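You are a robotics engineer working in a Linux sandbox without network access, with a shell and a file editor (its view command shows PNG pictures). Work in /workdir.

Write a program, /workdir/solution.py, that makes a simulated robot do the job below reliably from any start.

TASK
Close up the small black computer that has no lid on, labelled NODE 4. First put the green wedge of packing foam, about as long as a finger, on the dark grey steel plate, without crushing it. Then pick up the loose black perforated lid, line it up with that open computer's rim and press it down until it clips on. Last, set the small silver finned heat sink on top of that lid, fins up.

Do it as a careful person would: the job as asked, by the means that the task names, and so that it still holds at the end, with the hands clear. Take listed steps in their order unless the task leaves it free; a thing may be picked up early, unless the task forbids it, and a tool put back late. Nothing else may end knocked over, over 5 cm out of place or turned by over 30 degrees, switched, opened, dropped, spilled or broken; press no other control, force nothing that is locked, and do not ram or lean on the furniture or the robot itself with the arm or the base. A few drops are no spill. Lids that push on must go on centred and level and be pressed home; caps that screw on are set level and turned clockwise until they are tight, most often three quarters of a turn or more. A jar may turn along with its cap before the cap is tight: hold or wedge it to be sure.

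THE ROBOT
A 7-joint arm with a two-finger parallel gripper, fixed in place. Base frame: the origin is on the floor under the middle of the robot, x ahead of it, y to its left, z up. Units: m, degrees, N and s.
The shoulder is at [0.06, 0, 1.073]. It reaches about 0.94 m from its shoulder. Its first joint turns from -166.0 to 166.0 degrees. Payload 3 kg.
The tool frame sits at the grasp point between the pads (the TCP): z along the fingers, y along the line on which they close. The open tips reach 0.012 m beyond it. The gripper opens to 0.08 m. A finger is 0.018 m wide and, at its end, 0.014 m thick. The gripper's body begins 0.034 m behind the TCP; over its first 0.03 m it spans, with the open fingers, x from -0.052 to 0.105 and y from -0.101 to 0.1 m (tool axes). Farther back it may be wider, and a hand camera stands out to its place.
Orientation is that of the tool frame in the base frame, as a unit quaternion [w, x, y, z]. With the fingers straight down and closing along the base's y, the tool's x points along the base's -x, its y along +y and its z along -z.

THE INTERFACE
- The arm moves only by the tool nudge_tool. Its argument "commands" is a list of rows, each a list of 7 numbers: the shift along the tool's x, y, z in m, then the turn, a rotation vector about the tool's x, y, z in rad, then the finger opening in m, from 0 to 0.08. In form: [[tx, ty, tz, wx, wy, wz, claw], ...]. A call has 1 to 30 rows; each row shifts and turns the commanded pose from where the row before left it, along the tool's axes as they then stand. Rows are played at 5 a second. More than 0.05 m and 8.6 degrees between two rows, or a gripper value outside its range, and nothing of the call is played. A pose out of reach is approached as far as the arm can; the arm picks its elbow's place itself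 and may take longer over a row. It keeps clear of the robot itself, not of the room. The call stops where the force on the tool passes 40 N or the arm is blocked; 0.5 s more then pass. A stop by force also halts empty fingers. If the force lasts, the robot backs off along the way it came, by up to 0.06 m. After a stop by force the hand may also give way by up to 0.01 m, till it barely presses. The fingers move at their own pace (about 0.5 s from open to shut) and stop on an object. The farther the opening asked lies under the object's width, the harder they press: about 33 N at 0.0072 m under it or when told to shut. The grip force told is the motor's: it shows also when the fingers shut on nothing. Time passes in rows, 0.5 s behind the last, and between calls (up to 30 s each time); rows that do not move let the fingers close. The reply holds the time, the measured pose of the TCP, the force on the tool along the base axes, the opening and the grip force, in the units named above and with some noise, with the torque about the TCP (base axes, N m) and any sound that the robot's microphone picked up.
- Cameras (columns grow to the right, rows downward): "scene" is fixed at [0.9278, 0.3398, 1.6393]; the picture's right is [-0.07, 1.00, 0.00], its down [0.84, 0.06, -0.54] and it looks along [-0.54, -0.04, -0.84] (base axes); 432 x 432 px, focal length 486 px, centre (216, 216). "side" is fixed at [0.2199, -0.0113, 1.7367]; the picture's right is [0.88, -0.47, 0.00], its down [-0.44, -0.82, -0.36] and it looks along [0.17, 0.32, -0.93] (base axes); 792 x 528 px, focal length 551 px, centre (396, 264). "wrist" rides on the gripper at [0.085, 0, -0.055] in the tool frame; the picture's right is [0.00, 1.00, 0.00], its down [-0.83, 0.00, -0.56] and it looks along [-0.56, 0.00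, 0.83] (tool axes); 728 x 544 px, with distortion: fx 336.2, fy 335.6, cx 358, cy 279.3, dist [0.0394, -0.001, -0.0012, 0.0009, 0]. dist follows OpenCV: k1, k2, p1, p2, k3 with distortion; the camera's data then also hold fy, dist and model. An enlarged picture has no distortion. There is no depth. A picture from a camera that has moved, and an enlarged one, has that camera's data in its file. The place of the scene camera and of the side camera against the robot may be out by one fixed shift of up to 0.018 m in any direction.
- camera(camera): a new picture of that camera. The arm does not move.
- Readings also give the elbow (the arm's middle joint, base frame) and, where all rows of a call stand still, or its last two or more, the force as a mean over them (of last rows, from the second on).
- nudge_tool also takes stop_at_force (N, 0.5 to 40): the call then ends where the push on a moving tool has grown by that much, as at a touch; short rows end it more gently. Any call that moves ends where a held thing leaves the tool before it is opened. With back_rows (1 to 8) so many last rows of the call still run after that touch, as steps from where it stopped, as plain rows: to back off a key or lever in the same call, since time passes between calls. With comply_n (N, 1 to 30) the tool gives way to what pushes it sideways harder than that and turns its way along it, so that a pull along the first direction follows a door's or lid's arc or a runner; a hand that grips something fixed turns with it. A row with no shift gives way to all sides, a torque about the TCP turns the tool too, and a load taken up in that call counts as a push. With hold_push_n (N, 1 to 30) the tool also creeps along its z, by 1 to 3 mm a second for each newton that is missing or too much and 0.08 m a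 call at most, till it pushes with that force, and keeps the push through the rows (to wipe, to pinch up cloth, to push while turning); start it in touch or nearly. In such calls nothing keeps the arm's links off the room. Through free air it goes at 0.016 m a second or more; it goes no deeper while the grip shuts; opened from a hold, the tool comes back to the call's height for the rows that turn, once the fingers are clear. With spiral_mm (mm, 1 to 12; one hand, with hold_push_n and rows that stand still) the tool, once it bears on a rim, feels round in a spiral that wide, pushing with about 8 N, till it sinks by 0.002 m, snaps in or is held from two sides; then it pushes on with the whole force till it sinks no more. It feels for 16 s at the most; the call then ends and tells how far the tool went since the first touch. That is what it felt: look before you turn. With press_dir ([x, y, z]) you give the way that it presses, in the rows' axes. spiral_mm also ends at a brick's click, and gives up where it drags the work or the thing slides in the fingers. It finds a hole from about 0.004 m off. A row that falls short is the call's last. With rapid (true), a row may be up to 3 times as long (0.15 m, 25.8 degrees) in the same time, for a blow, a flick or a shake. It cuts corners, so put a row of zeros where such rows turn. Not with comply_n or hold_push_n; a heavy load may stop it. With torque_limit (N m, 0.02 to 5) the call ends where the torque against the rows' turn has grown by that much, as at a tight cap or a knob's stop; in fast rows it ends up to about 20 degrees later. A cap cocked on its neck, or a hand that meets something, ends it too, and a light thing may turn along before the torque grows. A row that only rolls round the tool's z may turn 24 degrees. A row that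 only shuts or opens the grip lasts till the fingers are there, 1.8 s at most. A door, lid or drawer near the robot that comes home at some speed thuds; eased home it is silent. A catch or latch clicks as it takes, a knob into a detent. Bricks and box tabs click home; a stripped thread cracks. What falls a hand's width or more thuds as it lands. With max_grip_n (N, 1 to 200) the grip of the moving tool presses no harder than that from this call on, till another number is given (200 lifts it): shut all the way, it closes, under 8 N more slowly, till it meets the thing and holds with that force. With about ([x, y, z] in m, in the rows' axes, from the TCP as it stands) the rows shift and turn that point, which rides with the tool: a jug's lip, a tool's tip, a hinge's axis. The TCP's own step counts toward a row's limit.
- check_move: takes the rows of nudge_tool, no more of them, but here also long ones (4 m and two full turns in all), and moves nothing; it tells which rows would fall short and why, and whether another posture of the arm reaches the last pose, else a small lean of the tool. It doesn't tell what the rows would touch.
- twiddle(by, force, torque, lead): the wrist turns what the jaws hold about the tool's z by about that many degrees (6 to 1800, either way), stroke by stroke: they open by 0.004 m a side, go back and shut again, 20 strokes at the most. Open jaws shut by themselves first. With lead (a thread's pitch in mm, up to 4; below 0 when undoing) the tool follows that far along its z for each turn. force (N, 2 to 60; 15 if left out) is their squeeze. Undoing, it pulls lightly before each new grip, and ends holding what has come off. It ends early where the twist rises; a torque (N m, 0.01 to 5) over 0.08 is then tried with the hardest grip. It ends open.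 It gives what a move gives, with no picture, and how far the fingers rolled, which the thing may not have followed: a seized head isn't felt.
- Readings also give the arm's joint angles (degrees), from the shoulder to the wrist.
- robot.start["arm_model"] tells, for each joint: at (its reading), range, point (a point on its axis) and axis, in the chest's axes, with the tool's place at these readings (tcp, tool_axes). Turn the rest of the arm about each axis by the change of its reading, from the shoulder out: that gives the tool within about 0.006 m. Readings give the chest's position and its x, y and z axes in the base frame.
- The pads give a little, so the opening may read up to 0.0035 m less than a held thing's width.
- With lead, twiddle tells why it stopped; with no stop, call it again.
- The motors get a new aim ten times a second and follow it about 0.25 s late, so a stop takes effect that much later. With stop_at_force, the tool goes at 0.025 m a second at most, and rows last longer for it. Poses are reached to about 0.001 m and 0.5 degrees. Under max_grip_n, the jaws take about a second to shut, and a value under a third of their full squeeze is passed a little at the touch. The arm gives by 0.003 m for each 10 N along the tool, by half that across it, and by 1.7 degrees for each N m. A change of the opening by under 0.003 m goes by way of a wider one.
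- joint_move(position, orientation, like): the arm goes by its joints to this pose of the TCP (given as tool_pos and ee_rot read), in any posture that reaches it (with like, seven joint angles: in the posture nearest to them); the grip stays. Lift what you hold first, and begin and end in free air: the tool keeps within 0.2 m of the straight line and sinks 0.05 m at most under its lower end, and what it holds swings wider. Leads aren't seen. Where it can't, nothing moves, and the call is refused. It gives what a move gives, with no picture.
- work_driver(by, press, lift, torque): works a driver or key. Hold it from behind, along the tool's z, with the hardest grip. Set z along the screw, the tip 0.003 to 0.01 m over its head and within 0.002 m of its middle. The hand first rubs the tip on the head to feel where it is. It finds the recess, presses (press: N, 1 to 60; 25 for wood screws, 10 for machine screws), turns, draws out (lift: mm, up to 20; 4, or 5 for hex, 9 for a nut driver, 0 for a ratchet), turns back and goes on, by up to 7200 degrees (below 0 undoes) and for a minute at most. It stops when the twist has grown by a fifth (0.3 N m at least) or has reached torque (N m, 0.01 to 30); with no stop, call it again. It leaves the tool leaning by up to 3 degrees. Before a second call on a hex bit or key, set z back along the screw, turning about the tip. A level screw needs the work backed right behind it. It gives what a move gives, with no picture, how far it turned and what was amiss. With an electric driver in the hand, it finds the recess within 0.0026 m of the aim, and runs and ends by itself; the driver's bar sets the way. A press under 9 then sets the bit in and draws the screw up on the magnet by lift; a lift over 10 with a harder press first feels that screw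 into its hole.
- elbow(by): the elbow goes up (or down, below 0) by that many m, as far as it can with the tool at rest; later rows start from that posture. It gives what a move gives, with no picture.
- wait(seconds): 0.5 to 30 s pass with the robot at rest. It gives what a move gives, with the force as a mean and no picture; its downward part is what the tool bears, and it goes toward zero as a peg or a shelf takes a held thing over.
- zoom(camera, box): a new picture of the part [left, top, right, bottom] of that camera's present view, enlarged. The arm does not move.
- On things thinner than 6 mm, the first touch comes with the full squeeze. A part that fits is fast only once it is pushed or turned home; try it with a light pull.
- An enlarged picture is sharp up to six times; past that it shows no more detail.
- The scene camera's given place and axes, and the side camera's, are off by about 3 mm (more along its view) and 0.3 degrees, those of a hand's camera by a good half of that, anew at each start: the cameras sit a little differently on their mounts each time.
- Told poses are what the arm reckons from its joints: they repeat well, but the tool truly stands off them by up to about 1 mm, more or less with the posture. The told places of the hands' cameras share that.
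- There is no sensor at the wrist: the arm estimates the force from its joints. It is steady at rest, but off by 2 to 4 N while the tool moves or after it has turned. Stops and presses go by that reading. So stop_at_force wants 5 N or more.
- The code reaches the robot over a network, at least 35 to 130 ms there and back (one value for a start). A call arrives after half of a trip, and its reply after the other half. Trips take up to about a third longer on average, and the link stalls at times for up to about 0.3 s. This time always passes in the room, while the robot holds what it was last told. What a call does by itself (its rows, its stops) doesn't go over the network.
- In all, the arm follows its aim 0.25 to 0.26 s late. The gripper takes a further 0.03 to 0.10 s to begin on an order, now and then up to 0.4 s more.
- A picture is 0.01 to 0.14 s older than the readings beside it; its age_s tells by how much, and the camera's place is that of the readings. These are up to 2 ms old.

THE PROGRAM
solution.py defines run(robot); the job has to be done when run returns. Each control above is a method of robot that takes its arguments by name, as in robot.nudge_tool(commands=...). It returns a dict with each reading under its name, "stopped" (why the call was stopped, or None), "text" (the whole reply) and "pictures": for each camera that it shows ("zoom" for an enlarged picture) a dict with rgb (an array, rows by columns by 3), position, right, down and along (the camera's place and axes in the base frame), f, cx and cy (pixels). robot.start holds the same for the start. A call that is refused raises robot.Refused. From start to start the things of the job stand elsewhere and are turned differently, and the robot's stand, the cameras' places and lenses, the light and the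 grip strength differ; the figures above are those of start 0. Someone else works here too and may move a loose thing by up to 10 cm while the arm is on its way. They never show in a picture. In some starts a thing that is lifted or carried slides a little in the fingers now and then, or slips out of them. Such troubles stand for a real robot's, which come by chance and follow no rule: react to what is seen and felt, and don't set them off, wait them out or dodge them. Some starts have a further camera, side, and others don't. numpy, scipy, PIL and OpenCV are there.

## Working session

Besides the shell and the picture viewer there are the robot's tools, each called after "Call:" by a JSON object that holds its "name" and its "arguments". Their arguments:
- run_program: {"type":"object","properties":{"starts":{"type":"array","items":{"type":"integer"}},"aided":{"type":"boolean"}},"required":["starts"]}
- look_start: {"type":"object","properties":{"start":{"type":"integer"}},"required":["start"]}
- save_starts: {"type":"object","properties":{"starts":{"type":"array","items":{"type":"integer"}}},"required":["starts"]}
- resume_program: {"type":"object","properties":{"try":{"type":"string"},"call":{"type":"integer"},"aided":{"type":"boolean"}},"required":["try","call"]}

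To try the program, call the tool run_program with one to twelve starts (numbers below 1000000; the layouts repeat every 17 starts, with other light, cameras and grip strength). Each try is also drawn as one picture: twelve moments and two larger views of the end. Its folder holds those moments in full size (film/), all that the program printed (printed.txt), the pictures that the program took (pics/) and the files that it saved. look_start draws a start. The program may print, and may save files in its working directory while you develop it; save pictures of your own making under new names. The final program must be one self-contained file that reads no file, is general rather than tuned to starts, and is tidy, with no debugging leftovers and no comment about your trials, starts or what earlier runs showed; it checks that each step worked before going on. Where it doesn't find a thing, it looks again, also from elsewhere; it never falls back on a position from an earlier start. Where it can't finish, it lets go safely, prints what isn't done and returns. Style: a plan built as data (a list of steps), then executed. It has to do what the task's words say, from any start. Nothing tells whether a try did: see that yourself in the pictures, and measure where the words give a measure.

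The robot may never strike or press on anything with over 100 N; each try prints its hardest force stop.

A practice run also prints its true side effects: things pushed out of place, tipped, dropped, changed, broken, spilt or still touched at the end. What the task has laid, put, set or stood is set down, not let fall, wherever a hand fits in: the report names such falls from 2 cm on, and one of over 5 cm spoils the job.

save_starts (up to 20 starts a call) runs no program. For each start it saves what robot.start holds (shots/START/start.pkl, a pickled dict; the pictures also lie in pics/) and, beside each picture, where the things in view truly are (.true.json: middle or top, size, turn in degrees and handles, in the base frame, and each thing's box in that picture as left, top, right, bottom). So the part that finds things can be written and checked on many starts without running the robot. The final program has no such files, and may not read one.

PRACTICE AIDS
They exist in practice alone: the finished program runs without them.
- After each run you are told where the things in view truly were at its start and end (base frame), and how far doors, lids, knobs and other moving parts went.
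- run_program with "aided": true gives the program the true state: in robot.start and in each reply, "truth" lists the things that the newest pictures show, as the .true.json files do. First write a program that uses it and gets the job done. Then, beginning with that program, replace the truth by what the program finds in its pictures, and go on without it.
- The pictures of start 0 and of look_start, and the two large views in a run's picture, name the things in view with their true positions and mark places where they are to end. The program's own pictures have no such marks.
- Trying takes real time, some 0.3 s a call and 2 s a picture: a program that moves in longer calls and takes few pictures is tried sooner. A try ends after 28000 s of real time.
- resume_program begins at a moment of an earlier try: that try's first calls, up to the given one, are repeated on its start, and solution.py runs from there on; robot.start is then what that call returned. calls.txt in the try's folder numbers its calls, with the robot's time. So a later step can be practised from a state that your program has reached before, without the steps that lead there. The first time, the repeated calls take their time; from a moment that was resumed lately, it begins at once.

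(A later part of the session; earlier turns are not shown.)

Call:
{"name": "run_program", "arguments": {"starts": [613,614,615,616,617,618,619,620,621,622,623,624], "aided": true}}

```text
start 613: the program ran to its end; ended at 128 s after 88 calls; force stops 0; side effects: none; picture: runs/065_start613/film.png
truly, at the start (base frame, m): foam wedge middle [0.696, 0.34, 0.835], turned -91.0 degrees; steel plate middle [0.384, 0.023, 0.782], turned -176.0 degrees; studded computer middle [0.71, 0.333, 0.817], turned 87.0 degrees; heat sink middle [0.543, 0.328, 0.785], turned 106.0 degrees; black computer lid middle [0.43, 0.3, 0.782], turned -90.0 degrees; torn card scrap middle [0.758, 0.096, 0.783], its own corners [[0.752, 0.134, 0.783], [0.721, 0.09, 0.791], [0.769, 0.061, 0.786], [0.798, 0.104, 0.784]], 100% lying open
truly, at the end (base frame, m): foam wedge middle [0.392, 0.012, 0.794], turned -127.0 degrees; steel plate middle [0.384, 0.023, 0.782], turned -176.0 degrees; studded computer middle [0.711, 0.333, 0.817], turned 87.0 degrees; heat sink middle [0.711, 0.331, 0.838], turned 178.0 degrees; black computer lid middle [0.711, 0.333, 0.831], turned -92.0 degrees; router power plug middle [0.673, 0.41, 0.813], turned -92.0 degrees; mini router middle [0.711, 0.427, 0.817], turned -92.0 degrees; adapter lead plug middle [0.751, 0.297, 0.813], turned 87.0 degrees
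truly, parts that move: node 4 power button slides from 0 (shut) to 1 (open) mm: -0 at the start, -0 to -0 on the way, -0 at the end; node 2 cooling fan turns from 0 (shut) to 360 (open) degrees: -0 at the start, -0 to -0 on the way, -0 at the end; router reset button slides from 0 (shut) to 1 (open) mm: -0 at the start, -0 to -0 on the way, -0 at the end; node 3 power button slides from 0 (shut) to 1 (open) mm: -0 at the start, -0 to -0 on the way, -0 at the end
Done: the wedge is on the plate, the lid is clipped on and the heat sink stands on it.
clock 124.6 calls 86 bench 0.7799 lens [-2.2904 -0.0367  2.4678]

start 614: the program ran to its end; ended at 218 s after 164 calls; force stops 0; side effects: none; picture: runs/065_start614/film.png
truly, at the start (base frame, m): foam wedge middle [0.746, 0.34, 0.835], turned -91.0 degrees; steel plate middle [0.359, -0.049, 0.782], turned -48.0 degrees; studded computer middle [0.76, 0.333, 0.817], turned 87.0 degrees; heat sink middle [0.5, 0.204, 0.785], turned 157.0 degrees; black computer lid middle [0.48, 0.3, 0.782], turned -90.0 degrees
truly, at the end (base frame, m): foam wedge middle [0.352, -0.053, 0.794], turned 137.0 degrees; steel plate middle [0.359, -0.049, 0.782], turned -48.0 degrees; studded computer middle [0.761, 0.333, 0.817], turned 87.0 degrees; heat sink middle [0.761, 0.33, 0.838], turned 177.0 degrees; black computer lid middle [0.761, 0.333, 0.83], turned -93.0 degrees; foam crumb middle [0.573, 0.229, 0.781], turned -127.0 degrees; foam crumb middle [0.638, 0.152, 0.781], turned -139.0 degrees; router power plug middle [0.723, 0.41, 0.813], turned -92.0 degrees
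truly, parts that move: node 2 cooling fan turns from 0 (shut) to 360 (open) degrees: -0 at the start, -0 to -0 on the way, -0 at the end; node 4 power button slides from 0 (shut) to 1 (open) mm: -0 at the start, -0 to -0 on the way, -0 at the end; router reset button slides from 0 (shut) to 1 (open) mm: -0 at the start, -0 to -0 on the way, -0 at the end; node 3 power button slides from 0 (shut) to 1 (open) mm: -0 at the start, -0 to -0 on the way, -0 at the end; power strip switch turns from -11 (shut) to 11 (open) degrees: -11 at the start, -11 to -11 on the way, -11 at the end
  SB 24 the fingers lost their hold on the foam wedge
  SB 62 the fingers lost their hold on the lid
  SB 137 the fingers lost their hold on the heat sink
Done: the wedge is on the plate, the lid is clipped on and the heat sink stands on it.
clock 214.7 calls 162 bench 0.7790 lens [ 2.0615 -0.1896 -2.8538]

start 615: the program ran to its end; ended at 151 s after 111 calls; force stops 0; side effects: none; picture: runs/065_start615/film.png
truly, at the start (base frame, m): foam wedge middle [0.746, 0.34, 0.835], turned -91.0 degrees; steel plate middle [0.668, -0.116, 0.782], turned -106.0 degrees; studded computer middle [0.76, 0.333, 0.817], turned 87.0 degrees; heat sink middle [0.544, 0.454, 0.785], turned -164.0 degrees; black computer lid middle [0.48, 0.3, 0.782], turned -90.0 degrees; router power plug middle [0.722, 0.409, 0.813], turned -92.0 degrees; adapter lead plug middle [0.801, 0.296, 0.813], turned 87.0 degrees
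truly, at the end (base frame, m): foam wedge middle [0.675, -0.107, 0.794], turned -126.0 degrees; steel plate middle [0.668, -0.116, 0.782], turned -106.0 degrees; studded computer middle [0.763, 0.333, 0.817], turned 88.0 degrees; heat sink middle [0.764, 0.332, 0.838], turned 178.0 degrees; black computer lid middle [0.763, 0.333, 0.831], turned -93.0 degrees; router power plug middle [0.723, 0.41, 0.813], turned -92.0 degrees
truly, parts that move: node 2 cooling fan turns from 0 (shut) to 360 (open) degrees: -0 at the start, -0 to -0 on the way, -0 at the end; router reset button slides from 0 (shut) to 1 (open) mm: -0 at the start, -0 to -0 on the way, -0 at the end; node 4 power button slides from 0 (shut) to 1 (open) mm: -0 at the start, -0 to -0 on the way, -0 at the end; node 3 power button slides from 0 (shut) to 1 (open) mm: -0 at the start, -0 to -0 on the way, -0 at the end; test key slides from 0 (shut) to 2 (open) mm: -0 at the start, -0 to -0 on the way, -0 at the end
Done: the wedge is on the plate, the lid is clipped on and the heat sink stands on it.
clock 147.6 calls 109 bench 0.7806 lens [ 2.5535 -1.1236 -0.9909]

start 616: the program ran to its end; ended at 171 s after 108 calls; force stops 0; side effects: none; picture: runs/065_start616/film.png
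truly, at the start (base frame, m): foam wedge middle [0.534, 0.591, 0.835], turned -46.0 degrees; steel plate middle [0.684, 0.171, 0.782], turned -30.0 degrees; studded computer middle [0.549, 0.596, 0.817], turned 132.0 degrees; heat sink middle [0.254, 0.702, 0.785], turned 111.0 degrees; black computer lid middle [0.375, 0.375, 0.782], turned -45.0 degrees; thin foam sliver middle [0.201, 0.745, 0.781], turned -45.0 degrees; router power plug middle [0.468, 0.624, 0.813], turned -47.0 degrees
truly, at the end (base frame, m): foam wedge middle [0.686, 0.18, 0.794], turned -81.0 degrees; steel plate middle [0.684, 0.171, 0.782], turned -30.0 degrees; studded computer middle [0.55, 0.596, 0.817], turned 132.0 degrees; heat sink middle [0.553, 0.593, 0.838], turned -138.0 degrees; black computer lid middle [0.55, 0.596, 0.831], turned -48.0 degrees; router power plug middle [0.469, 0.624, 0.813], turned -47.0 degrees; mini router middle [0.484, 0.664, 0.817], turned -47.0 degrees
truly, parts that move: node 2 cooling fan turns from 0 (shut) to 360 (open) degrees: -0 at the start, -0 to -0 on the way, -0 at the end; router reset button slides from 0 (shut) to 1 (open) mm: -0 at the start, -0 to -0 on the way, -0 at the end; node 3 power button slides from 0 (shut) to 1 (open) mm: -0 at the start, -0 to -0 on the way, -0 at the end; power strip switch turns from -11 (shut) to 11 (open) degrees: -11 at the start, -11 to -11 on the way, -11 at the end; node 4 power button slides from 0 (shut) to 1 (open) mm: -0 at the start, -0 to -0 on the way, -0 at the end
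  SB 81 the fingers lost their hold on the heat sink
Done: the wedge is on the plate, the lid is clipped on and the heat sink stands on it.
clock 168.1 calls 106 bench 0.7805 lens [0.1007 0.0145 1.1349]

start 617: the program ran to its end; ended at 187 s after 147 calls; force stops 0; side effects: none; picture: runs/065_start617/film.png
truly, at the start (base frame, m): foam wedge middle [0.796, 0.14, 0.835], turned -91.0 degrees; steel plate middle [0.528, -0.33, 0.782], turned 46.0 degrees; studded computer middle [0.81, 0.133, 0.817], turned 87.0 degrees; heat sink middle [0.436, 0.379, 0.785], turned -73.0 degrees; black computer lid middle [0.53, 0.1, 0.782], turned -90.0 degrees
truly, at the end (base frame, m): foam wedge middle [0.537, -0.33, 0.794], turned -127.0 degrees; steel plate middle [0.528, -0.33, 0.782], turned 46.0 degrees; studded computer middle [0.811, 0.132, 0.817], turned 87.0 degrees; heat sink middle [0.821, 0.135, 0.838], turned -2.0 degrees; black computer lid middle [0.811, 0.132, 0.831], turned -93.0 degrees; router power plug middle [0.773, 0.21, 0.813], turned -92.0 degrees; mini router middle [0.812, 0.227, 0.817], turned -92.0 degrees
truly, parts that move: node 3 power button slides from 0 (shut) to 1 (open) mm: -0 at the start, -0 to -0 on the way, -0 at the end; node 2 cooling fan turns from 0 (shut) to 360 (open) degrees: -0 at the start, -0 to -0 on the way, -0 at the end; node 4 power button slides from 0 (shut) to 1 (open) mm: -0 at the start, -0 to -0 on the way, -0 at the end; router reset button slides from 0 (shut) to 1 (open) mm: -0 at the start, -0 to -0 on the way, -0 at the end
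  SB 45 the fingers lost their hold on the lid
  SB 120 the fingers lost their hold on the heat sink
Done: the wedge is on the plate, the lid is clipped on and the heat sink stands on it.
clock 184.3 calls 145 bench 0.7823 lens [ 0.481   1.0028 -0.7773]

start 618: the program ran to its end; ended at 224 s after 159 calls; force stops 0; side effects: none; picture: runs/065_start618/film.png
truly, at the start (base frame, m): foam wedge middle [0.696, 0.34, 0.835], turned -91.0 degrees; steel plate middle [0.335, 0.125, 0.782], turned 120.0 degrees; studded computer middle [0.71, 0.333, 0.817], turned 87.0 degrees; heat sink middle [0.584, 0.537, 0.785], turned -51.0 degrees; black computer lid middle [0.43, 0.3, 0.782], turned -90.0 degrees; router power plug middle [0.672, 0.41, 0.813], turned -92.0 degrees; mini router middle [0.711, 0.427, 0.817], turned -92.0 degrees; adapter lead plug middle [0.751, 0.296, 0.813], turned 87.0 degrees; black computer lid middle [0.72, 0.515, 0.831], turned 88.0 degrees; adapter lead plug middle [0.789, 0.386, 0.813], turned -92.0 degrees; studded computer middle [0.72, 0.515, 0.817], turned 88.0 degrees; adapter lead plug middle [0.762, 0.479, 0.813], turned 88.0 degrees; dark foam shaving middle [0.791, 0.171, 0.781], turned -90.0 degrees; torn card scrap middle [0.758, 0.096, 0.783], its own corners [[0.752, 0.134, 0.783], [0.721, 0.09, 0.791], [0.769, 0.061, 0.786], [0.798, 0.104, 0.784]], 100% lying open; clear computer lid middle [0.831, 0.363, 0.828], turned -92.0 degrees; fan-cooled computer middle [0.831, 0.352, 0.817], turned -92.0 degrees
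truly, at the end (base frame, m): foam wedge middle [0.361, 0.122, 0.794], turned 170.0 degrees; steel plate middle [0.335, 0.125, 0.782], turned 120.0 degrees; studded computer middle [0.714, 0.333, 0.817], turned 87.0 degrees; heat sink middle [0.715, 0.33, 0.838], turned -3.0 degrees; black computer lid middle [0.714, 0.333, 0.831], turned -93.0 degrees; router power plug middle [0.673, 0.41, 0.813], turned -92.0 degrees; mini router middle [0.712, 0.427, 0.817], turned -92.0 degrees; adapter lead plug middle [0.755, 0.296, 0.813], turned 87.0 degrees; node 3 power button middle [0.701, 0.468, 0.82], slid to -0.0 (shut 0.0, open 0.001)
truly, parts that move: node 4 power button slides from 0 (shut) to 1 (open) mm: -0 at the start, -0 to -0 on the way, -0 at the end; node 3 power button slides from 0 (shut) to 1 (open) mm: -0 at the start, -0 to -0 on the way, -0 at the end; node 2 cooling fan turns from 0 (shut) to 360 (open) degrees: -0 at the start, -0 to -0 on the way, -0 at the end; router reset button slides from 0 (shut) to 1 (open) mm: -0 at the start, -0 to -0 on the way, -0 at the end
  SB 23 the fingers lost their hold on the foam wedge
  SB 132 the fingers lost their hold on the heat sink
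Done: the wedge is on the plate, the lid is clipped on and the heat sink stands on it.
clock 220.4 calls 157 bench 0.7790 lens [-0.5591 -0.8438 -0.6346]

start 619: the program ran to its end; ended at 131 s after 88 calls; force stops 0; side effects: none; picture: runs/065_start619/film.png
truly, at the start (base frame, m): foam wedge middle [0.21, 0.746, 0.835], turned -1.0 degrees; steel plate middle [0.532, 0.355, 0.782], turned 153.0 degrees; studded computer middle [0.217, 0.76, 0.817], turned 177.0 degrees; heat sink middle [0.177, 0.368, 0.785], turned -17.0 degrees; black computer lid middle [0.25, 0.48, 0.782], turned 0.0 degrees; thin foam sliver middle [-0.135, 0.619, 0.781], turned 0.0 degrees; router power lead middle [-0.122, 0.735, 0.796]; black computer lid middle [0.035, 0.77, 0.831], turned 178.0 degrees; studded computer middle [0.035, 0.77, 0.817], turned 178.0 degrees; router lead usb plug middle [-0.36, 0.715, 0.784], turned 127.0 degrees
truly, at the end (base frame, m): foam wedge middle [0.528, 0.363, 0.794], turned -35.0 degrees; steel plate middle [0.532, 0.355, 0.782], turned 153.0 degrees; studded computer middle [0.218, 0.761, 0.817], turned 177.0 degrees; heat sink middle [0.221, 0.76, 0.838], turned 87.0 degrees; black computer lid middle [0.218, 0.761, 0.831], turned -3.0 degrees; router power plug middle [0.141, 0.723, 0.813], turned -2.0 degrees; mini router middle [0.123, 0.762, 0.817], turned -2.0 degrees
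truly, parts that move: node 3 power button slides from 0 (shut) to 1 (open) mm: -0 at the start, -0 to -0 on the way, -0 at the end; node 2 cooling fan turns from 0 (shut) to 360 (open) degrees: -0 at the start, -0 to -0 on the way, -0 at the end; node 4 power button slides from 0 (shut) to 1 (open) mm: -0 at the start, -0 to -0 on the way, -0 at the end; router reset button slides from 0 (shut) to 1 (open) mm: -0 at the start, -0 to -0 on the way, -0 at the end
Done: the wedge is on the plate, the lid is clipped on and the heat sink stands on it.
clock 128.7 calls 86 bench 0.7801 lens [ 0.2049  0.3495 -1.418 ]

start 620: the program ran to its end; ended at 139 s after 91 calls; force stops 0; side effects: none; picture: runs/065_start620/film.png
truly, at the start (base frame, m): foam wedge middle [0.39, -0.696, 0.835], turned 179.0 degrees; steel plate middle [0.151, -0.26, 0.782], turned -87.0 degrees; studded computer middle [0.383, -0.71, 0.817], turned -3.0 degrees; heat sink middle [0.289, -0.546, 0.785], turned -177.0 degrees; black computer lid middle [0.35, -0.43, 0.782], turned -180.0 degrees; node 4 power button middle [0.336, -0.689, 0.82], slid to -0.0 (shut 0.0, open 0.001)
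truly, at the end (base frame, m): foam wedge middle [0.147, -0.266, 0.794], turned 74.0 degrees; steel plate middle [0.151, -0.26, 0.782], turned -86.0 degrees; studded computer middle [0.383, -0.711, 0.817], turned -3.0 degrees; heat sink middle [0.384, -0.713, 0.838], turned -92.0 degrees; black computer lid middle [0.383, -0.711, 0.831], turned 178.0 degrees; router power plug middle [0.46, -0.673, 0.813], turned 178.0 degrees
truly, parts that move: node 4 power button slides from 0 (shut) to 1 (open) mm: -0 at the start, -0 to -0 on the way, -0 at the end; node 2 cooling fan turns from 0 (shut) to 360 (open) degrees: -0 at the start, -0 to -0 on the way, -0 at the end; router reset button slides from 0 (shut) to 1 (open) mm: -0 at the start, -0 to -0 on the way, -0 at the end; node 3 power button slides from 0 (shut) to 1 (open) mm: -0 at the start, -0 to -0 on the way, -0 at the end
Done: the wedge is on the plate, the lid is clipped on and the heat sink stands on it.
clock 136.4 calls 89 bench 0.7810 lens [ 1.115  -0.9733 -1.7205]

start 621: the program ran to its end; ended at 233 s after 150 calls; force stops 1, the hardest at 40 N; side effects: none; picture: runs/065_start621/film.png
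truly, at the start (base frame, m): foam wedge middle [0.803, -0.252, 0.835], turned -136.0 degrees; steel plate middle [0.423, -0.208, 0.782], turned -110.0 degrees; studded computer middle [0.808, -0.267, 0.817], turned 42.0 degrees; heat sink middle [0.854, 0.146, 0.785], turned -64.0 degrees; black computer lid middle [0.587, -0.092, 0.782], turned -135.0 degrees; router power plug middle [0.836, -0.186, 0.813], turned -137.0 degrees; adapter lead plug middle [0.811, -0.321, 0.813], turned 42.0 degrees; mini router middle [0.875, -0.201, 0.817], turned -137.0 degrees
truly, at the end (base frame, m): foam wedge middle [0.426, -0.22, 0.794], turned -142.0 degrees; steel plate middle [0.423, -0.208, 0.782], turned -110.0 degrees; studded computer middle [0.809, -0.267, 0.817], turned 42.0 degrees; heat sink middle [0.811, -0.266, 0.838], turned -48.0 degrees; black computer lid middle [0.809, -0.267, 0.831], turned -138.0 degrees
truly, parts that move: node 3 power button slides from 0 (shut) to 1 (open) mm: -0 at the start, -0 to -0 on the way, -0 at the end; node 2 cooling fan turns from 0 (shut) to 360 (open) degrees: -0 at the start, -0 to -0 on the way, -0 at the end; node 4 power button slides from 0 (shut) to 1 (open) mm: -0 at the start, -0 to -0 on the way, -0 at the end; router reset button slides from 0 (shut) to 1 (open) mm: -0 at the start, -0 to -0 on the way, -0 at the end
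  SB 42 the fingers lost their hold on the foam wedge
  SB 59 the fingers lost their hold on the foam wedge
Done: the wedge is on the plate, the lid is clipped on and the heat sink stands on it.
clock 230.3 calls 148 bench 0.7804 lens [ 0.0064  0.5377 -2.2104]

start 622: the program ran to its end; ended at 135 s after 93 calls; force stops 0; side effects: none; picture: runs/065_start622/film.png
truly, at the start (base frame, m): foam wedge middle [0.696, 0.29, 0.835], turned -91.0 degrees; steel plate middle [0.424, -0.003, 0.782], turned 10.0 degrees; studded computer middle [0.71, 0.283, 0.817], turned 87.0 degrees; heat sink middle [0.394, 0.618, 0.785], turned 154.0 degrees; black computer lid middle [0.43, 0.25, 0.782], turned -90.0 degrees; node 4 power button middle [0.689, 0.236, 0.82], slid to -0.0 (shut 0.0, open 0.001); torn card scrap middle [0.758, 0.046, 0.783], its own corners [[0.752, 0.084, 0.783], [0.721, 0.04, 0.791], [0.769, 0.011, 0.786], [0.798, 0.054, 0.784]], 100% lying open; dark foam shaving middle [0.791, 0.121, 0.781], turned -90.0 degrees; adapter lead plug middle [0.751, 0.246, 0.813], turned 87.0 degrees; adapter lead middle [0.832, 0.055, 0.793]; router power plug middle [0.672, 0.36, 0.813], turned -92.0 degrees
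truly, at the end (base frame, m): foam wedge middle [0.428, 0.009, 0.794], turned -126.0 degrees; steel plate middle [0.424, -0.003, 0.782], turned 10.0 degrees; studded computer middle [0.71, 0.283, 0.817], turned 87.0 degrees; heat sink middle [0.711, 0.283, 0.838], turned 177.0 degrees; black computer lid middle [0.71, 0.283, 0.831], turned -92.0 degrees; router power plug middle [0.673, 0.36, 0.813], turned -92.0 degrees; mini router middle [0.711, 0.377, 0.817], turned -92.0 degrees; adapter lead plug middle [0.751, 0.247, 0.813], turned 87.0 degrees; black computer lid middle [0.721, 0.465, 0.831], turned 88.0 degrees
truly, parts that move: node 4 power button slides from 0 (shut) to 1 (open) mm: -0 at the start, -0 to -0 on the way, -0 at the end; power strip switch turns from -11 (shut) to 11 (open) degrees: -11 at the start, -11 to -11 on the way, -11 at the end; node 2 cooling fan turns from 0 (shut) to 360 (open) degrees: -0 at the start, -0 to -0 on the way, -0 at the end; router reset button slides from 0 (shut) to 1 (open) mm: -0 at the start, -0 to -0 on the way, -0 at the end; node 3 power button slides from 0 (shut) to 1 (open) mm: -0 at the start, -0 to -0 on the way, -0 at the end
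Done: the wedge is on the plate, the lid is clipped on and the heat sink stands on it.
clock 132.3 calls 91 bench 0.7814 lens [-0.8165 -0.1126 -1.4409]

start 623: the program ran to its end; ended at 161 s after 102 calls; force stops 0; side effects: none; picture: runs/065_start623/film.png
truly, at the start (base frame, m): foam wedge middle [0.39, -0.696, 0.835], turned 179.0 degrees; steel plate middle [-0.004, -0.581, 0.782], turned -158.0 degrees; studded computer middle [0.383, -0.71, 0.817], turned -3.0 degrees; heat sink middle [0.282, -0.487, 0.785], turned 47.0 degrees; black computer lid middle [0.35, -0.43, 0.782], turned 180.0 degrees; router power plug middle [0.459, -0.672, 0.813], turned 178.0 degrees; router reset button middle [0.446, -0.718, 0.819], slid to -0.0 (shut 0.0, open 0.001); mini router middle [0.477, -0.711, 0.817], turned 178.0 degrees
truly, at the end (base frame, m): foam wedge middle [0.002, -0.584, 0.794], turned 170.0 degrees; steel plate middle [-0.004, -0.581, 0.782], turned -158.0 degrees; studded computer middle [0.383, -0.711, 0.817], turned -3.0 degrees; heat sink middle [0.381, -0.711, 0.838], turned 88.0 degrees; black computer lid middle [0.383, -0.711, 0.831], turned 178.0 degrees; foam crumb middle [0.202, -0.588, 0.781], turned 131.0 degrees; router power plug middle [0.459, -0.673, 0.813], turned 178.0 degrees
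truly, parts that move: router reset button slides from 0 (shut) to 1 (open) mm: -0 at the start, -0 to -0 on the way, -0 at the end; node 4 power button slides from 0 (shut) to 1 (open) mm: -0 at the start, -0 to -0 on the way, -0 at the end; node 3 power button slides from 0 (shut) to 1 (open) mm: -0 at the start, -0 to -0 on the way, -0 at the end; node 2 cooling fan turns from 0 (shut) to 360 (open) degrees: -0 at the start, -0 to -0 on the way, -0 at the end; test key slides from 0 (shut) to 2 (open) mm: -0 at the start, -0 to -0 on the way, -0 at the end
Done: the wedge is on the plate, the lid is clipped on and the heat sink stands on it.
clock 157.5 calls 100 bench 0.7804 lens [-0.602   0.6772 -2.6791]

start 624: the program ran to its end; ended at 147 s after 94 calls; force stops 0; side effects: none; picture: runs/065_start624/film.png
truly, at the start (base frame, m): foam wedge middle [0.31, 0.746, 0.835], turned -1.0 degrees; steel plate middle [0.51, 0.39, 0.782], turned 23.0 degrees; studded computer middle [0.317, 0.76, 0.817], turned 177.0 degrees; heat sink middle [0.18, 0.483, 0.785], turned -61.0 degrees; black computer lid middle [0.35, 0.48, 0.782], turned 0.0 degrees
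truly, at the end (base frame, m): foam wedge middle [0.506, 0.398, 0.794], turned -35.0 degrees; steel plate middle [0.51, 0.39, 0.782], turned 23.0 degrees; studded computer middle [0.319, 0.769, 0.817], turned 178.0 degrees; heat sink middle [0.317, 0.768, 0.838], turned -91.0 degrees; black computer lid middle [0.318, 0.768, 0.83], turned -2.0 degrees; router power plug middle [0.241, 0.722, 0.813], turned -2.0 degrees; mini router middle [0.223, 0.761, 0.817], turned -2.0 degrees
truly, parts that move: node 2 cooling fan turns from 0 (shut) to 360 (open) degrees: -0 at the start, -0 to -0 on the way, -0 at the end; node 4 power button slides from 0 (shut) to 1 (open) mm: -0 at the start, -0 to -0 on the way, -0 at the end; router reset button slides from 0 (shut) to 1 (open) mm: -0 at the start, -0 to -0 on the way, -0 at the end; node 3 power button slides from 0 (shut) to 1 (open) mm: -0 at the start, -0 to -0 on the way, -0 at the end; node 2 power button slides from 0 (shut) to 1 (open) mm: -0 at the start, -0 to -0 on the way, -0 at the end
Done: the wedge is on the plate, the lid is clipped on and the heat sink stands on it.
clock 144.5 calls 92 bench 0.7821 lens [ 1.2292  0.801  -6.5527]
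```

```bash
cd /workdir && cat build.sh && ./build.sh final && awk 'length>120' solution.py | head && wc solution.py && cat src/a_see.py
```

```text
#!/bin/bash
# ./build.sh [final | extra dev files...]
cd /workdir
if [ "$1" = final ]; then cat src/a_see.py src/b_act.py > solution.py; else cat src/a_see.py src/b_act.py src/z_dev.py "$@" > solution.py; fi
[ "$1" = final ] || sed -i 's/print(f"Setback while trying to {step.what}: {setback}")/str(setback)=="-" or print("  SB", job.robot.n, setback)/' solution.py
python3 -m py_compile solution.py && (python3 -m pyflakes solution.py 2>/dev/null; wc -l solution.py)
1528 solution.py
 1528  8566 74287 solution.py
"""Close up the open computer: foam wedge onto the steel plate, lid clipped on, heat sink on top.

The fixed cameras tell roughly where things are, the wrist camera measures each thing just before
the hand goes to it, and touch and sound confirm the rest. PLAN, at the end, lists the steps.
Units are metres, degrees and newtons; places are in the base frame unless a name says otherwise.
"""
from collections import namedtuple

import cv2
import numpy as np
from scipy.optimize import least_squares
from scipy.spatial.transform import Rotation, Slerp

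UP = np.array([0.0, 0.0, 1.0])


# ---------------------------------------------------------------------------------- geometry

def turn(vector):
    """Rotation matrix (or a stack of them) for a rotation vector in degrees."""
    return Rotation.from_rotvec(np.radians(vector)).as_matrix()


def unit(vector):
    return vector / (np.linalg.norm(vector, axis=-1, keepdims=True) + 1e-12)


def ramp(value, low, high):
    """0 at low, 1 at high, linear in between."""
    return np.clip((value - low) / (high - low), 0.0, 1.0)


def apart(a, b):
    """Horizontal distance."""
    return np.linalg.norm((a - b)[..., :2], axis=-1)


def heading(vector):
    return np.degrees(np.arctan2(vector[1], vector[0]))


def at_height(point, z):
    return np.array([point[0], point[1], z])


def best(entries):
    """Of tuples that begin with a score, the one with the highest."""
    return max(entries, key=lambda entry: entry[0])


class Pose(namedtuple("Pose", "p R")):
    """The middle p and the axes (the columns of R) of a thing or of the tool."""

    def place(self, local):
        return self.p + np.asarray(local) @ self.R.T

    def carry(self, local_pose):
        return Pose(self.place(local_pose.p), self.R @ local_pose.R)

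    def inverse(self):
        return Pose(-self.p @ self.R, self.R.T)

    @property
    def yaw(self):
        return heading(self.R[:, 0])

    @property
    def tilt(self):
        return np.degrees(np.arccos(min(1.0, abs(self.R[2, 2]))))


class Prism:
    """A convex upright prism with rounded corners: points along its edges, each with the normals
    of the two faces that meet there, and points inside it."""

    def __init__(self, corners, height, radius=0.0):
        corners = np.c_[corners, np.zeros(len(corners))]
        sides = np.roll(corners, -1, axis=0) - corners
        lengths, normals = np.linalg.norm(sides, axis=1), np.cross(unit(sides), UP)
        edges = []
        for i, (corner, length, normal) in enumerate(zip(corners, lengths, normals)):
            gap = (radius + 0.001) / length
            for cap in (UP, -UP):
                edges += [(corner + s * sides[i] + cap * height / 2, normal, cap, 0.0)
                          for s in np.linspace(gap, 1 - gap, 3 * round(32 * length / lengths.sum()))]
            axis = corner - radius * (normal + normals[i - 1])
            edges += [(axis + s * height * UP, normal, normals[i - 1], radius)
                      for s in np.linspace(-0.4, 0.4, 3 * round(20 * height / lengths.sum()))]
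        self.edges = [np.array(column) for column in zip(*edges)]
        ring = np.linspace(corners, corners + sides, 3, endpoint=False).reshape(-1, 3)
        self.core = np.r_[0.65 * ring, 0.3 * corners]
        self.vertices = np.r_[corners + UP * height / 2, corners - UP * height / 2]
        self.width, self.length = sorted(np.ptp(corners[:, :2], axis=0))
        self.height = height

    @classmethod
    def box(cls, length, width, height, radius=0.0):
        signs = np.array([(1, 1), (-1, 1), (-1, -1), (1, -1)])
        return cls(signs * (length / 2, width / 2), height, radius)

    def covers(self, local, margin=0.0):
        """Whether points in the prism's frame are over or under the box round it."""
        return (np.abs(local[..., :2]) < self.vertices[:, :2].max(0) + margin).all(-1)

    def outline(self, eyes, every=1):
        """For eyes (n, 3) in the prism's frame: edge points, the direction that leads out of the
        silhouette at each, and whether each lies on the silhouette."""
        points, one, other, radii = (column[every // 2::every] for column in self.edges)
        to_one, to_other = (eyes @ face.T - (points * face).sum(1) for face in (one, other))
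        outward = unit(np.abs(to_other)[..., None] * one + np.abs(to_one)[..., None] * other)
        return points + radii[:, None] * outward, outward, (to_one > 0) != (to_other > 0)


# ---------------------------------------------------------------------------------- pictures

class View:
    """A picture with its camera. Colours are NaN where the picture shows nothing of use."""

    def __init__(self, picture, shift=0.0):
        self.eye = np.array(picture["position"], float) + shift
        self.axes = np.array([picture[key] for key in ("right", "down", "along")], float)
        self.focal = np.array([picture["f"], picture.get("fy", picture["f"])], float)
        self.centre = np.array([picture["cx"], picture["cy"]], float) - 0.5
        self.dist = picture.get("dist")
        self.rgb = cv2.GaussianBlur(np.asarray(picture["rgb"], np.float32), (0, 0), 0.7)

    @property
    def pose(self):
        return Pose(self.eye, Rotation.from_matrix(self.axes.T).as_matrix())

    def aim(self, z, through=None):
        """Where the camera's axis, or its line of sight through a point, is at the height z."""
        sight = self.axes[2] if through is None else through - self.eye
        return self.eye + sight * (z - self.eye[2]) / sight[..., 2:]

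    def balance(self, cast):
        """Take that much greenness (one number, or one for each pixel) out of the picture."""
        self.rgb[..., 1] = (self.rgb[..., 1] + 8) * np.exp(-cast) - 8
        return self

    def pixels(self, points):
        x, y, depth = np.moveaxis((points - self.eye) @ self.axes.T, -1, 0)
        depth = np.maximum(depth, 0.3 * np.hypot(x, y) + 1e-6)
        x, y = x / depth, y / depth
        if self.dist is not None:
            k1, k2, p1, p2, k3 = map(float, self.dist)
            r2 = x * x + y * y
            gain = 1 + r2 * (k1 + r2 * (k2 + r2 * k3)) + 2 * (p1 * y + p2 * x)
            x, y = x * gain + p2 * r2, y * gain + p1 * r2
        return np.stack([x, y], -1) * self.focal + self.centre

    def read(self, pixels):
        return cv2.remap(self.rgb, pixels.astype(np.float32), None, cv2.INTER_LINEAR,
                         borderMode=cv2.BORDER_CONSTANT, borderValue=(np.nan,) * 3)

    def colours(self, points):
        """Logarithmic colours at a 2-D array of places."""
        return np.log(self.read(self.pixels(points)) + 8)

    def silhouette(self, points):
        mask = np.zeros(self.rgb.shape[:2], np.uint8)
        cv2.fillConvexPoly(mask, cv2.convexHull(np.round(self.pixels(points)).astype(np.int32)), 1)
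        return mask > 0

    def hide(self, points):
        self.rgb[self.silhouette(points)] = np.nan

    def grain(self, point):
        """The size of a pixel at that place."""
        return np.linalg.norm(point - self.eye) / self.focal[0]

    def edges(self, points, outward, reach):
        """The strongest dark-to-bright edge within reach (pixels) of each point: where it is,
        its normal in the picture, and whether it is distinct."""
        pixels = self.pixels(points)
        ahead = self.pixels(points + 0.001 * outward) - pixels
        along = self.pixels(points + 0.001 * np.cross(outward, unit(points - self.eye))) - pixels
        normals = unit(along[:, ::-1] * (1, -1))
        normals *= np.sign((normals * ahead).sum(-1, keepdims=True))
        steps = np.arange(-reach - 1, reach + 1.25, 0.5)
        profile = self.read(pixels[:, None] + steps[:, None] * normals[:, None]) @ LUMINANCE
        dark, bright = np.maximum(profile[:, :-4], 0), np.maximum(profile[:, 4:], 0)
        contrast = np.nan_to_num((bright - dark) / (bright + dark + 20))
        rise = np.nan_to_num(bright ** GAMMA - dark ** GAMMA)
        steps = steps[2:-2]
        offset = steps[contrast.argmax(1)]
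        for _ in range(2):
            weight = np.maximum(rise, 0) ** 2 * ramp(np.abs(steps - offset[:, None]), 2.5, 2.0)
            offset = (weight * steps).sum(1) / (weight.sum(1) + 1e-9)
        distinct = (contrast.max(1) > 0.08) & np.isfinite(profile).all(1)
        return pixels + offset[:, None] * normals, normals, distinct


def grid(centre, radius, step):
    """A level square of places around centre."""
    ticks = np.arange(-radius, radius + step / 2, step)
    x, y = np.meshgrid(ticks, ticks)
    return centre + np.stack([x, y, np.zeros_like(x)], -1)


def local_mean(values, width):
    """Mean over a window so many cells wide, leaving out NaN."""
    known = np.isfinite(values).astype(np.float32)
    total, share = (cv2.GaussianBlur(a, (0, 0), width / 3.5) for a in (np.nan_to_num(values), known))
    return np.where(known > 0, total / (share + 1e-6), np.nan)


def peaks(places, values, spacing, count):
    """The places of the highest values, at least spacing apart."""
    values, found = np.nan_to_num(values, nan=-np.inf), []
    while len(found) < count and np.isfinite(values.max()):
        found.append(places[np.unravel_index(values.argmax(), values.shape)])
        values[apart(places, found[-1]) < spacing] = -np.inf
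    return found


LUMINANCE = np.float32([0.5, 0.4, 0.1])
GAMMA = 2.2                        # turns pixel values into light, in which blur is even
MAT_GREEN = 0.07                   # the mat's greenness in a view without a colour cast


def darkness(colours):
    return -colours @ LUMINANCE


def greenness(colours):
    return colours @ np.float32([-0.65, 1.0, -0.35])


def greyness(colours):
    """High for grey, low for the warm brown of the bench."""
    return colours[..., 1] - colours[..., 0]


def coolness(colours):
    """High for bare metal, low for the bench."""
    return colours[..., 2] - colours[..., 0]


# ---------------------------------------------------------------------------------- the things

def dark_edge(inside, outside):
    darker = darkness(inside) - darkness(outside)
    return np.tanh(np.maximum(darker - 0.1, 0) / 0.5) * ramp(darkness(inside), -4.7, -4.1)


def steel_edge(inside, outside):
    darker = darkness(inside) - darkness(outside)
    return (ramp(greyness(inside) - greyness(outside), 0.015, 0.08) * ramp(darker, -0.45, -0.2)
            * ramp(greenness(inside), 0.06, 0.03))


def steel_colour(colours):
    bench = np.nanmedian(colours, axis=(0, 1))
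    return steel_edge(colours, bench) * ramp(darkness(colours) - darkness(bench), 1.3, 1.0)


def foam_colour(colours):
    """Greener than the bench and the plate, less so than a circuit board."""
    green = greenness(colours)
    return ramp(green, 0.028, 0.052) * ramp(green, 0.25, 0.2) * ramp(colours[..., 1], 3.4, 3.8)


def foam_edge(inside, outside):
    return foam_colour(inside) * (1 - foam_colour(outside))


def silver_edge(inside, outside):
    """Bare metal mirrors the room, so any change of colour may be its edge."""
    step = inside - outside
    return ramp(np.abs(coolness(step)) + np.abs(greenness(step)) + np.abs(darkness(step)) / 8, 0.05, 0.25)


def plain_core(core, rim):
    return ramp(np.abs(darkness(core) - darkness(rim)), 0.7, 0.35)


def open_core(core, rim):
    """An open computer shows some green board or green foam, where a closed one is black."""
    return ramp(masked_mean(ramp(greenness(core), 0.0, 0.04), True), 0.1, 0.4)[:, None]


def silver_core(core, rim):
    return ramp(coolness(core) - coolness(rim), -0.25, -0.1)


def foam_core(core, rim):
    return foam_colour(core)


# cue: the colour measure in which it stands out; edge, core: how well colours suit it (0 to 1);
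# blur: how many pixels its outline is smeared; enough: the likeness from which it counts as seen.
Thing = namedtuple("Thing", "name shape cue edge core blur enough")

PLATE = Thing("steel plate", Prism.box(0.110, 0.250, 0.005),
              steel_colour, steel_edge, plain_core, 3.5, 0.6)
LID = Thing("lid", Prism.box(0.094, 0.067, 0.00255, 0.0032),
            darkness, dark_edge, plain_core, 1.5, 0.6)
CASE = Thing("open computer", Prism.box(0.094, 0.067, 0.0235, 0.0032),
             darkness, dark_edge, open_core, 1.5, 0.4)
CLOSED = Thing("closed computer", Prism.box(0.094, 0.067, 0.02605, 0.0032),
               darkness, dark_edge, plain_core, 1.5, 0.3)
WEDGE = Thing("foam wedge",
              Prism([(-0.0223, -0.0118), (0.008, -0.0123), (0.040, -0.0108), (0.0275, -0.0008),
                     (0.0122, 0.0112), (-0.023, 0.0122)], 0.018, 0.001),
              foam_colour, foam_edge, foam_core, 2.0, 0.55)
SINK = Thing("heat sink", Prism.box(0.028, 0.028, 0.011),
             coolness, silver_edge, silver_core, 2.0, 0.57)
FIN_PITCH = 0.0038
FAINT_FINS = 0.5                   # the likeness to the heat sink that is worth a closer look


def masked_mean(values, mask):
    mask = mask & np.isfinite(values)
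    return np.where(mask, values, 0).sum(1) / np.maximum(mask.sum(1), 1)


def likeness(view, thing, middles, axes, band):
    """How well the view bears out each pose of the thing, from 0 to 1. Colours are compared a
    band inside and outside of the silhouette; what is out of sight counts as doubtful."""
    def colours(local):
        return view.colours(middles[:, None] + local @ axes.transpose(0, 2, 1))

    eyes = np.einsum("ni,nij->nj", view.eye - middles, axes)
    points, outward, on_outline = thing.shape.outline(eyes, every=3)
    band = max(band, thing.blur * view.grain(middles[0]))
    inside, outside = colours(points - band * outward), colours(points + band * outward)
    edge = masked_mean(np.nan_to_num(thing.edge(inside, outside), nan=0.4), on_outline)
    rim = masked_mean(inside, on_outline[..., None])[:, None]
    return edge * masked_mean(thing.core(colours(thing.shape.core), rim), True)


def search(views, thing, seeds, shift, rise, yaw=180.0, tilt=0.0, count=300):
    """The best (likeness, pose) near the seed poses, by a random search that narrows. The other
    arguments tell how far off the seeds may be; height changes along the line of sight."""
    random = np.random.default_rng(0)
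    seed_middles, seed_axes = np.array([s.p for s in seeds]), np.array([s.R for s in seeds])
    sight = views[-1].eye - seed_middles
    doubt = np.array([shift, shift, rise, tilt, tilt, yaw])
    per_length = np.array([sight[0, 2], 120.0, 120.0, 80.0]) / thing.shape.length
    origins = np.arange(4 * count) % len(seeds)
    offsets = random.normal(size=(len(origins), 6)) * doubt
    offsets[:len(seeds)] = 0
    for spread in np.geomspace(0.7 * shift, 0.5 * views[-1].grain(seed_middles[0]), 10):
        middles = (seed_middles[origins] + offsets[:, :3] * (1, 1, 0)
                   + offsets[:, 2:3] * (sight / sight[:, 2:])[origins])
        axes = turn(offsets[:, 3:] * (1, 1, 0)) @ turn(offsets[:, 3:] * UP) @ seed_axes[origins]
        band = np.clip(spread, 0.0012, thing.shape.width / 5)
        scores = np.mean([likeness(view, thing, middles, axes, band) for view in views], axis=0)
        order = np.argsort(0.004 * ((offsets / (doubt + 1e-9))[:, :5] ** 2).sum(1) - scores)
        kept = np.resize(order[:count // 12], count)
        noise = random.normal(size=(count, 6)) * np.minimum(doubt, spread * np.r_[1, 1, per_length])
        noise[:count // 12] = 0
        origins, offsets = origins[kept], offsets[kept] + 0.6 * noise
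    return scores[order[0]], Pose(middles[order[0]], axes[order[0]])


def spot(view, thing, z, allowed, rise, count=10):
    """Candidates (likeness, pose) for a thing that lies about level, at about the height z and
    in an allowed place, the best first."""
    shape = thing.shape
    step = shape.width / 8
    places = grid(z * UP, 1.0, step)
    colours = view.colours(places)
    colours[~allowed(places)] = np.nan
    if np.isnan(colours).all():
        return []
    cue = thing.cue(colours)
    stands_out = local_mean(cue, shape.width / step) - local_mean(cue, 1.6 * shape.length / step)
    found = [search([view], thing, [Pose(place, np.eye(3))], shape.length / 7, rise, count=150)
             for place in peaks(places, stands_out, shape.length * 0.7, count)]
    return sorted((entry for entry in found if allowed(entry[1].p)), key=lambda entry: -entry[0])


def fit_edges(views, model, doubt, reaches):
    """Least-squares fit of a model to dark-to-bright edges. model(view, offsets) gives points and
    their directions to the bright side; doubt is how large each offset is likely to be. Returns
    the offsets and the share of the visible points that have an edge on them."""
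    offsets, doubt = np.zeros(len(doubt)), np.array(doubt, float)

    def misses(trial):
        return np.concatenate([
            ((view.pixels(model(view, trial)[0][used]) - pixels[used]) * normals[used]).sum(1)
            for view, pixels, normals, used in found])

    for reach in reaches:
        found, visible = [], 0
        for view in views:
            points, outward, wanted = model(view, offsets)
            pixels, normals, distinct = view.edges(points, outward, reach)
            found.append((view, pixels, normals, wanted & distinct))
            visible += (wanted & np.isfinite(view.colours(points[None])[0, :, 0])).sum()
        offsets = least_squares(lambda trial: np.r_[soften(misses(trial), reach / 6), trial / doubt],
                                offsets, x_scale=doubt, max_nfev=20).x
    return offsets, (np.abs(misses(offsets)) < 1.8).sum() / max(visible, 12)


def soften(misses, scale):
    """Residuals whose squares give the Cauchy loss, so that stray edges count little."""
    return np.sign(misses) * scale * np.sqrt(np.log1p((misses / scale) ** 2))


def refine(views, shape, pose, doubt, reaches=(8, 4, 3)):
    """(share, pose) of a black thing fitted to its outline. doubt tells how far it may be shifted
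    along and turned about its own axes."""
    def moved(offsets):
        return pose.carry(Pose(offsets[:3], turn(offsets[3:])))

    def model(view, offsets):
        trial = moved(offsets)
        points, outward, on_outline = shape.outline(trial.inverse().place(view.eye)[None])
        return trial.place(points[0]), outward[0] @ trial.R.T, on_outline[0]

    offsets, share = fit_edges(views, model, doubt, reaches)
    return share, moved(offsets)


def cover_overhang(views, blacks, squared):
    """The level pose of the lid, as near to squared as may be, that covers the most of what the
    views show as dark as their blacks, and the least of the rest."""
    places = grid(squared.p, 0.12, 0.001)
    votes = np.mean([np.nan_to_num(2 * ramp(darkness(view.colours(places)) - black, -0.55, -0.25) - 1)
                     for view, black in zip(views, blacks)], axis=0)
    toll = 12000 * apart(places, squared.p) + 1e6 * (apart(places, squared.p) > 0.04)
    found = []
    for yaw in range(-30, 31, 2):
        axes = turn(yaw * UP) @ squared.R
        footprint = LID.shape.covers(grid(np.zeros(3), 0.06, 0.001) @ axes)
        gain = cv2.filter2D(np.float32(votes), -1, np.float32(footprint)) - toll - 5 * abs(yaw)
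        found.append((gain.max(), Pose(peaks(places, gain, 0, 1)[0], axes)))
    return best(found)[1]


def find_fins(view, centre, radius):
    """(likeness, pose) of the square of even stripes that upright fins make, for a heat sink whose
    middle is as high as centre."""
    step = FIN_PITCH / 4.2
    window = (round(SINK.shape.width / step) | 1,) * 2
    lift = 0.35 * SINK.shape.height * UP
    places = grid(centre + lift, radius + SINK.shape.width, step)
    shade = darkness(view.colours(places))
    detail = np.clip(np.nan_to_num(shade - local_mean(shade, 7)), -0.12, 0.12)
    energy = cv2.blur(detail * detail, window) + 0.045 ** 2
    within = apart(places, centre) <= radius
    ticks = 2j * np.pi * np.arange(len(places)) * step / FIN_PITCH

    def strongest(angle):
        across = turn(angle * UP)[:, 1]
        wave = detail * np.outer(*np.exp(across[[1, 0], None] * ticks).astype(np.complex64))
        power = cv2.blur(wave.real, window) ** 2 + cv2.blur(wave.imag, window) ** 2
        evenness = np.sqrt(2 * power / energy)
        cell = np.unravel_index((cv2.blur(evenness, (7, 7)) * within).argmax(), evenness.shape)
        return evenness[cell], angle, cell

    _, angle, _ = max(map(strongest, range(0, 180, 5)))
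    evenness, angle, cell = max(map(strongest, range(angle - 3, angle + 4)))
    return evenness, Pose(places[cell] - lift, turn(angle * UP))


def spot_sink(view, centre, radius):
    """(likeness, pose) of the heat sink around centre, judged by its stripes and its outline."""
    squares = spot(view, SINK, centre[2], lambda places: apart(places, centre) < radius, 0.0, 3)
    found = []
    for _, seed in [find_fins(view, centre, radius)] + squares[:2]:
        evenness, fins = find_fins(view, seed.p, 0.005)
        outline, square = search([view], SINK, [fins], 0.003, 0.0, yaw=0.0, count=60)
        found.append((0.7 * evenness + 0.3 * outline, Pose((fins.p + 2 * square.p) / 3, fins.R)))
    return best(found)


def surface_height(views, centre, heights):
    """The height at which two views agree best about the pattern around centre, and how well."""
    def agreement(z):
        places = grid(at_height(centre, z), 0.15, 0.0015)
        shades = [darkness(view.colours(places)) for view in views]
        a, b = (np.clip(np.nan_to_num(shade - local_mean(shade, 12)), -0.1, 0.1) for shade in shades)
        return (a * b).sum() / np.sqrt((a * a).sum() * (b * b).sum() + 1e-9)

    z = max(heights, key=agreement)
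    z = max(z + np.linspace(-0.006, 0.006, 25), key=agreement)
    return z, agreement(z)


def green_cast(view, case):
    """How much too green the view shows the mat round the open computer."""
    places = grid(case.p - UP * CASE.shape.height / 2, 0.09, 0.003)
    green = local_mean(greenness(view.colours(places)), 3)[np.abs(apart(places, case.p) - 0.072) < 0.012]
    return np.nanpercentile(green, 75) - MAT_GREEN if np.isfinite(green).any() else 0.0


class Mat:
    """The raised green mat that the computers stand on. Where the picture ends near the open
    computer, the mat is taken to go on."""

    def __init__(self, view, case, true_middle):
        """case is the open computer as that view shows it; its true middle corrects the view."""
        places = grid(case.p - UP * CASE.shape.height / 2, 0.7, 0.004)
        colours = view.colours(places)
        green = local_mean(greenness(colours), 3)
        beside = np.abs(apart(places, case.p) - 0.07) < 0.012
        threshold = 0.65 * (MAT_GREEN + green_cast(view, case)) + 0.35 * np.nanpercentile(green, 30)
        mask = cv2.morphologyEx(np.uint8(green > threshold), cv2.MORPH_OPEN, np.ones((3, 3)))
        _, labels = cv2.connectedComponents(cv2.dilate(mask | beside, np.ones((7, 7))))
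        ours = (labels == labels[beside][0]) & (mask > 0)
        unseen = np.isnan(green) & (apart(places, case.p) < 0.25)
        points = np.r_[places[ours | unseen], case.place(CASE.shape.vertices)]
        points += true_middle - view.aim(true_middle[2], case.p)
        self.outline = cv2.convexHull(np.float32(points[:, :2]))[:, 0]

    def trim(self, view, case, way):
        """Cut it back to the edge that a close view shows that way from the open computer."""
        foot = case.place(np.linspace(-1, 1, 9)[:, None] * (0.04, 0, 0) - UP * CASE.shape.height / 2)
        distances = np.arange(0.04, 0.2, 0.002)
        green = greenness(view.colours(foot[:, None] + np.outer(distances, way))) - MAT_GREEN / 2
        edge = distances[np.median(np.nan_to_num(green, nan=0.001), axis=0).cumsum().argmax()] + 0.002
        beyond = np.maximum((self.outline - case.p[:2]) @ way[:2] - edge, 0)
        self.outline = cv2.convexHull(np.float32(self.outline - np.outer(beyond, way[:2])))[:, 0]

    def gap(self, points):
        """How far the points are outside of the mat; below 0 over it."""
        sides = unit(np.roll(self.outline, -1, axis=0) - self.outline)
        normals = sides[:, ::-1] * (1, -1)
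        return (points[..., :2] @ normals.T - (self.outline * normals).sum(1)).max(-1)
```

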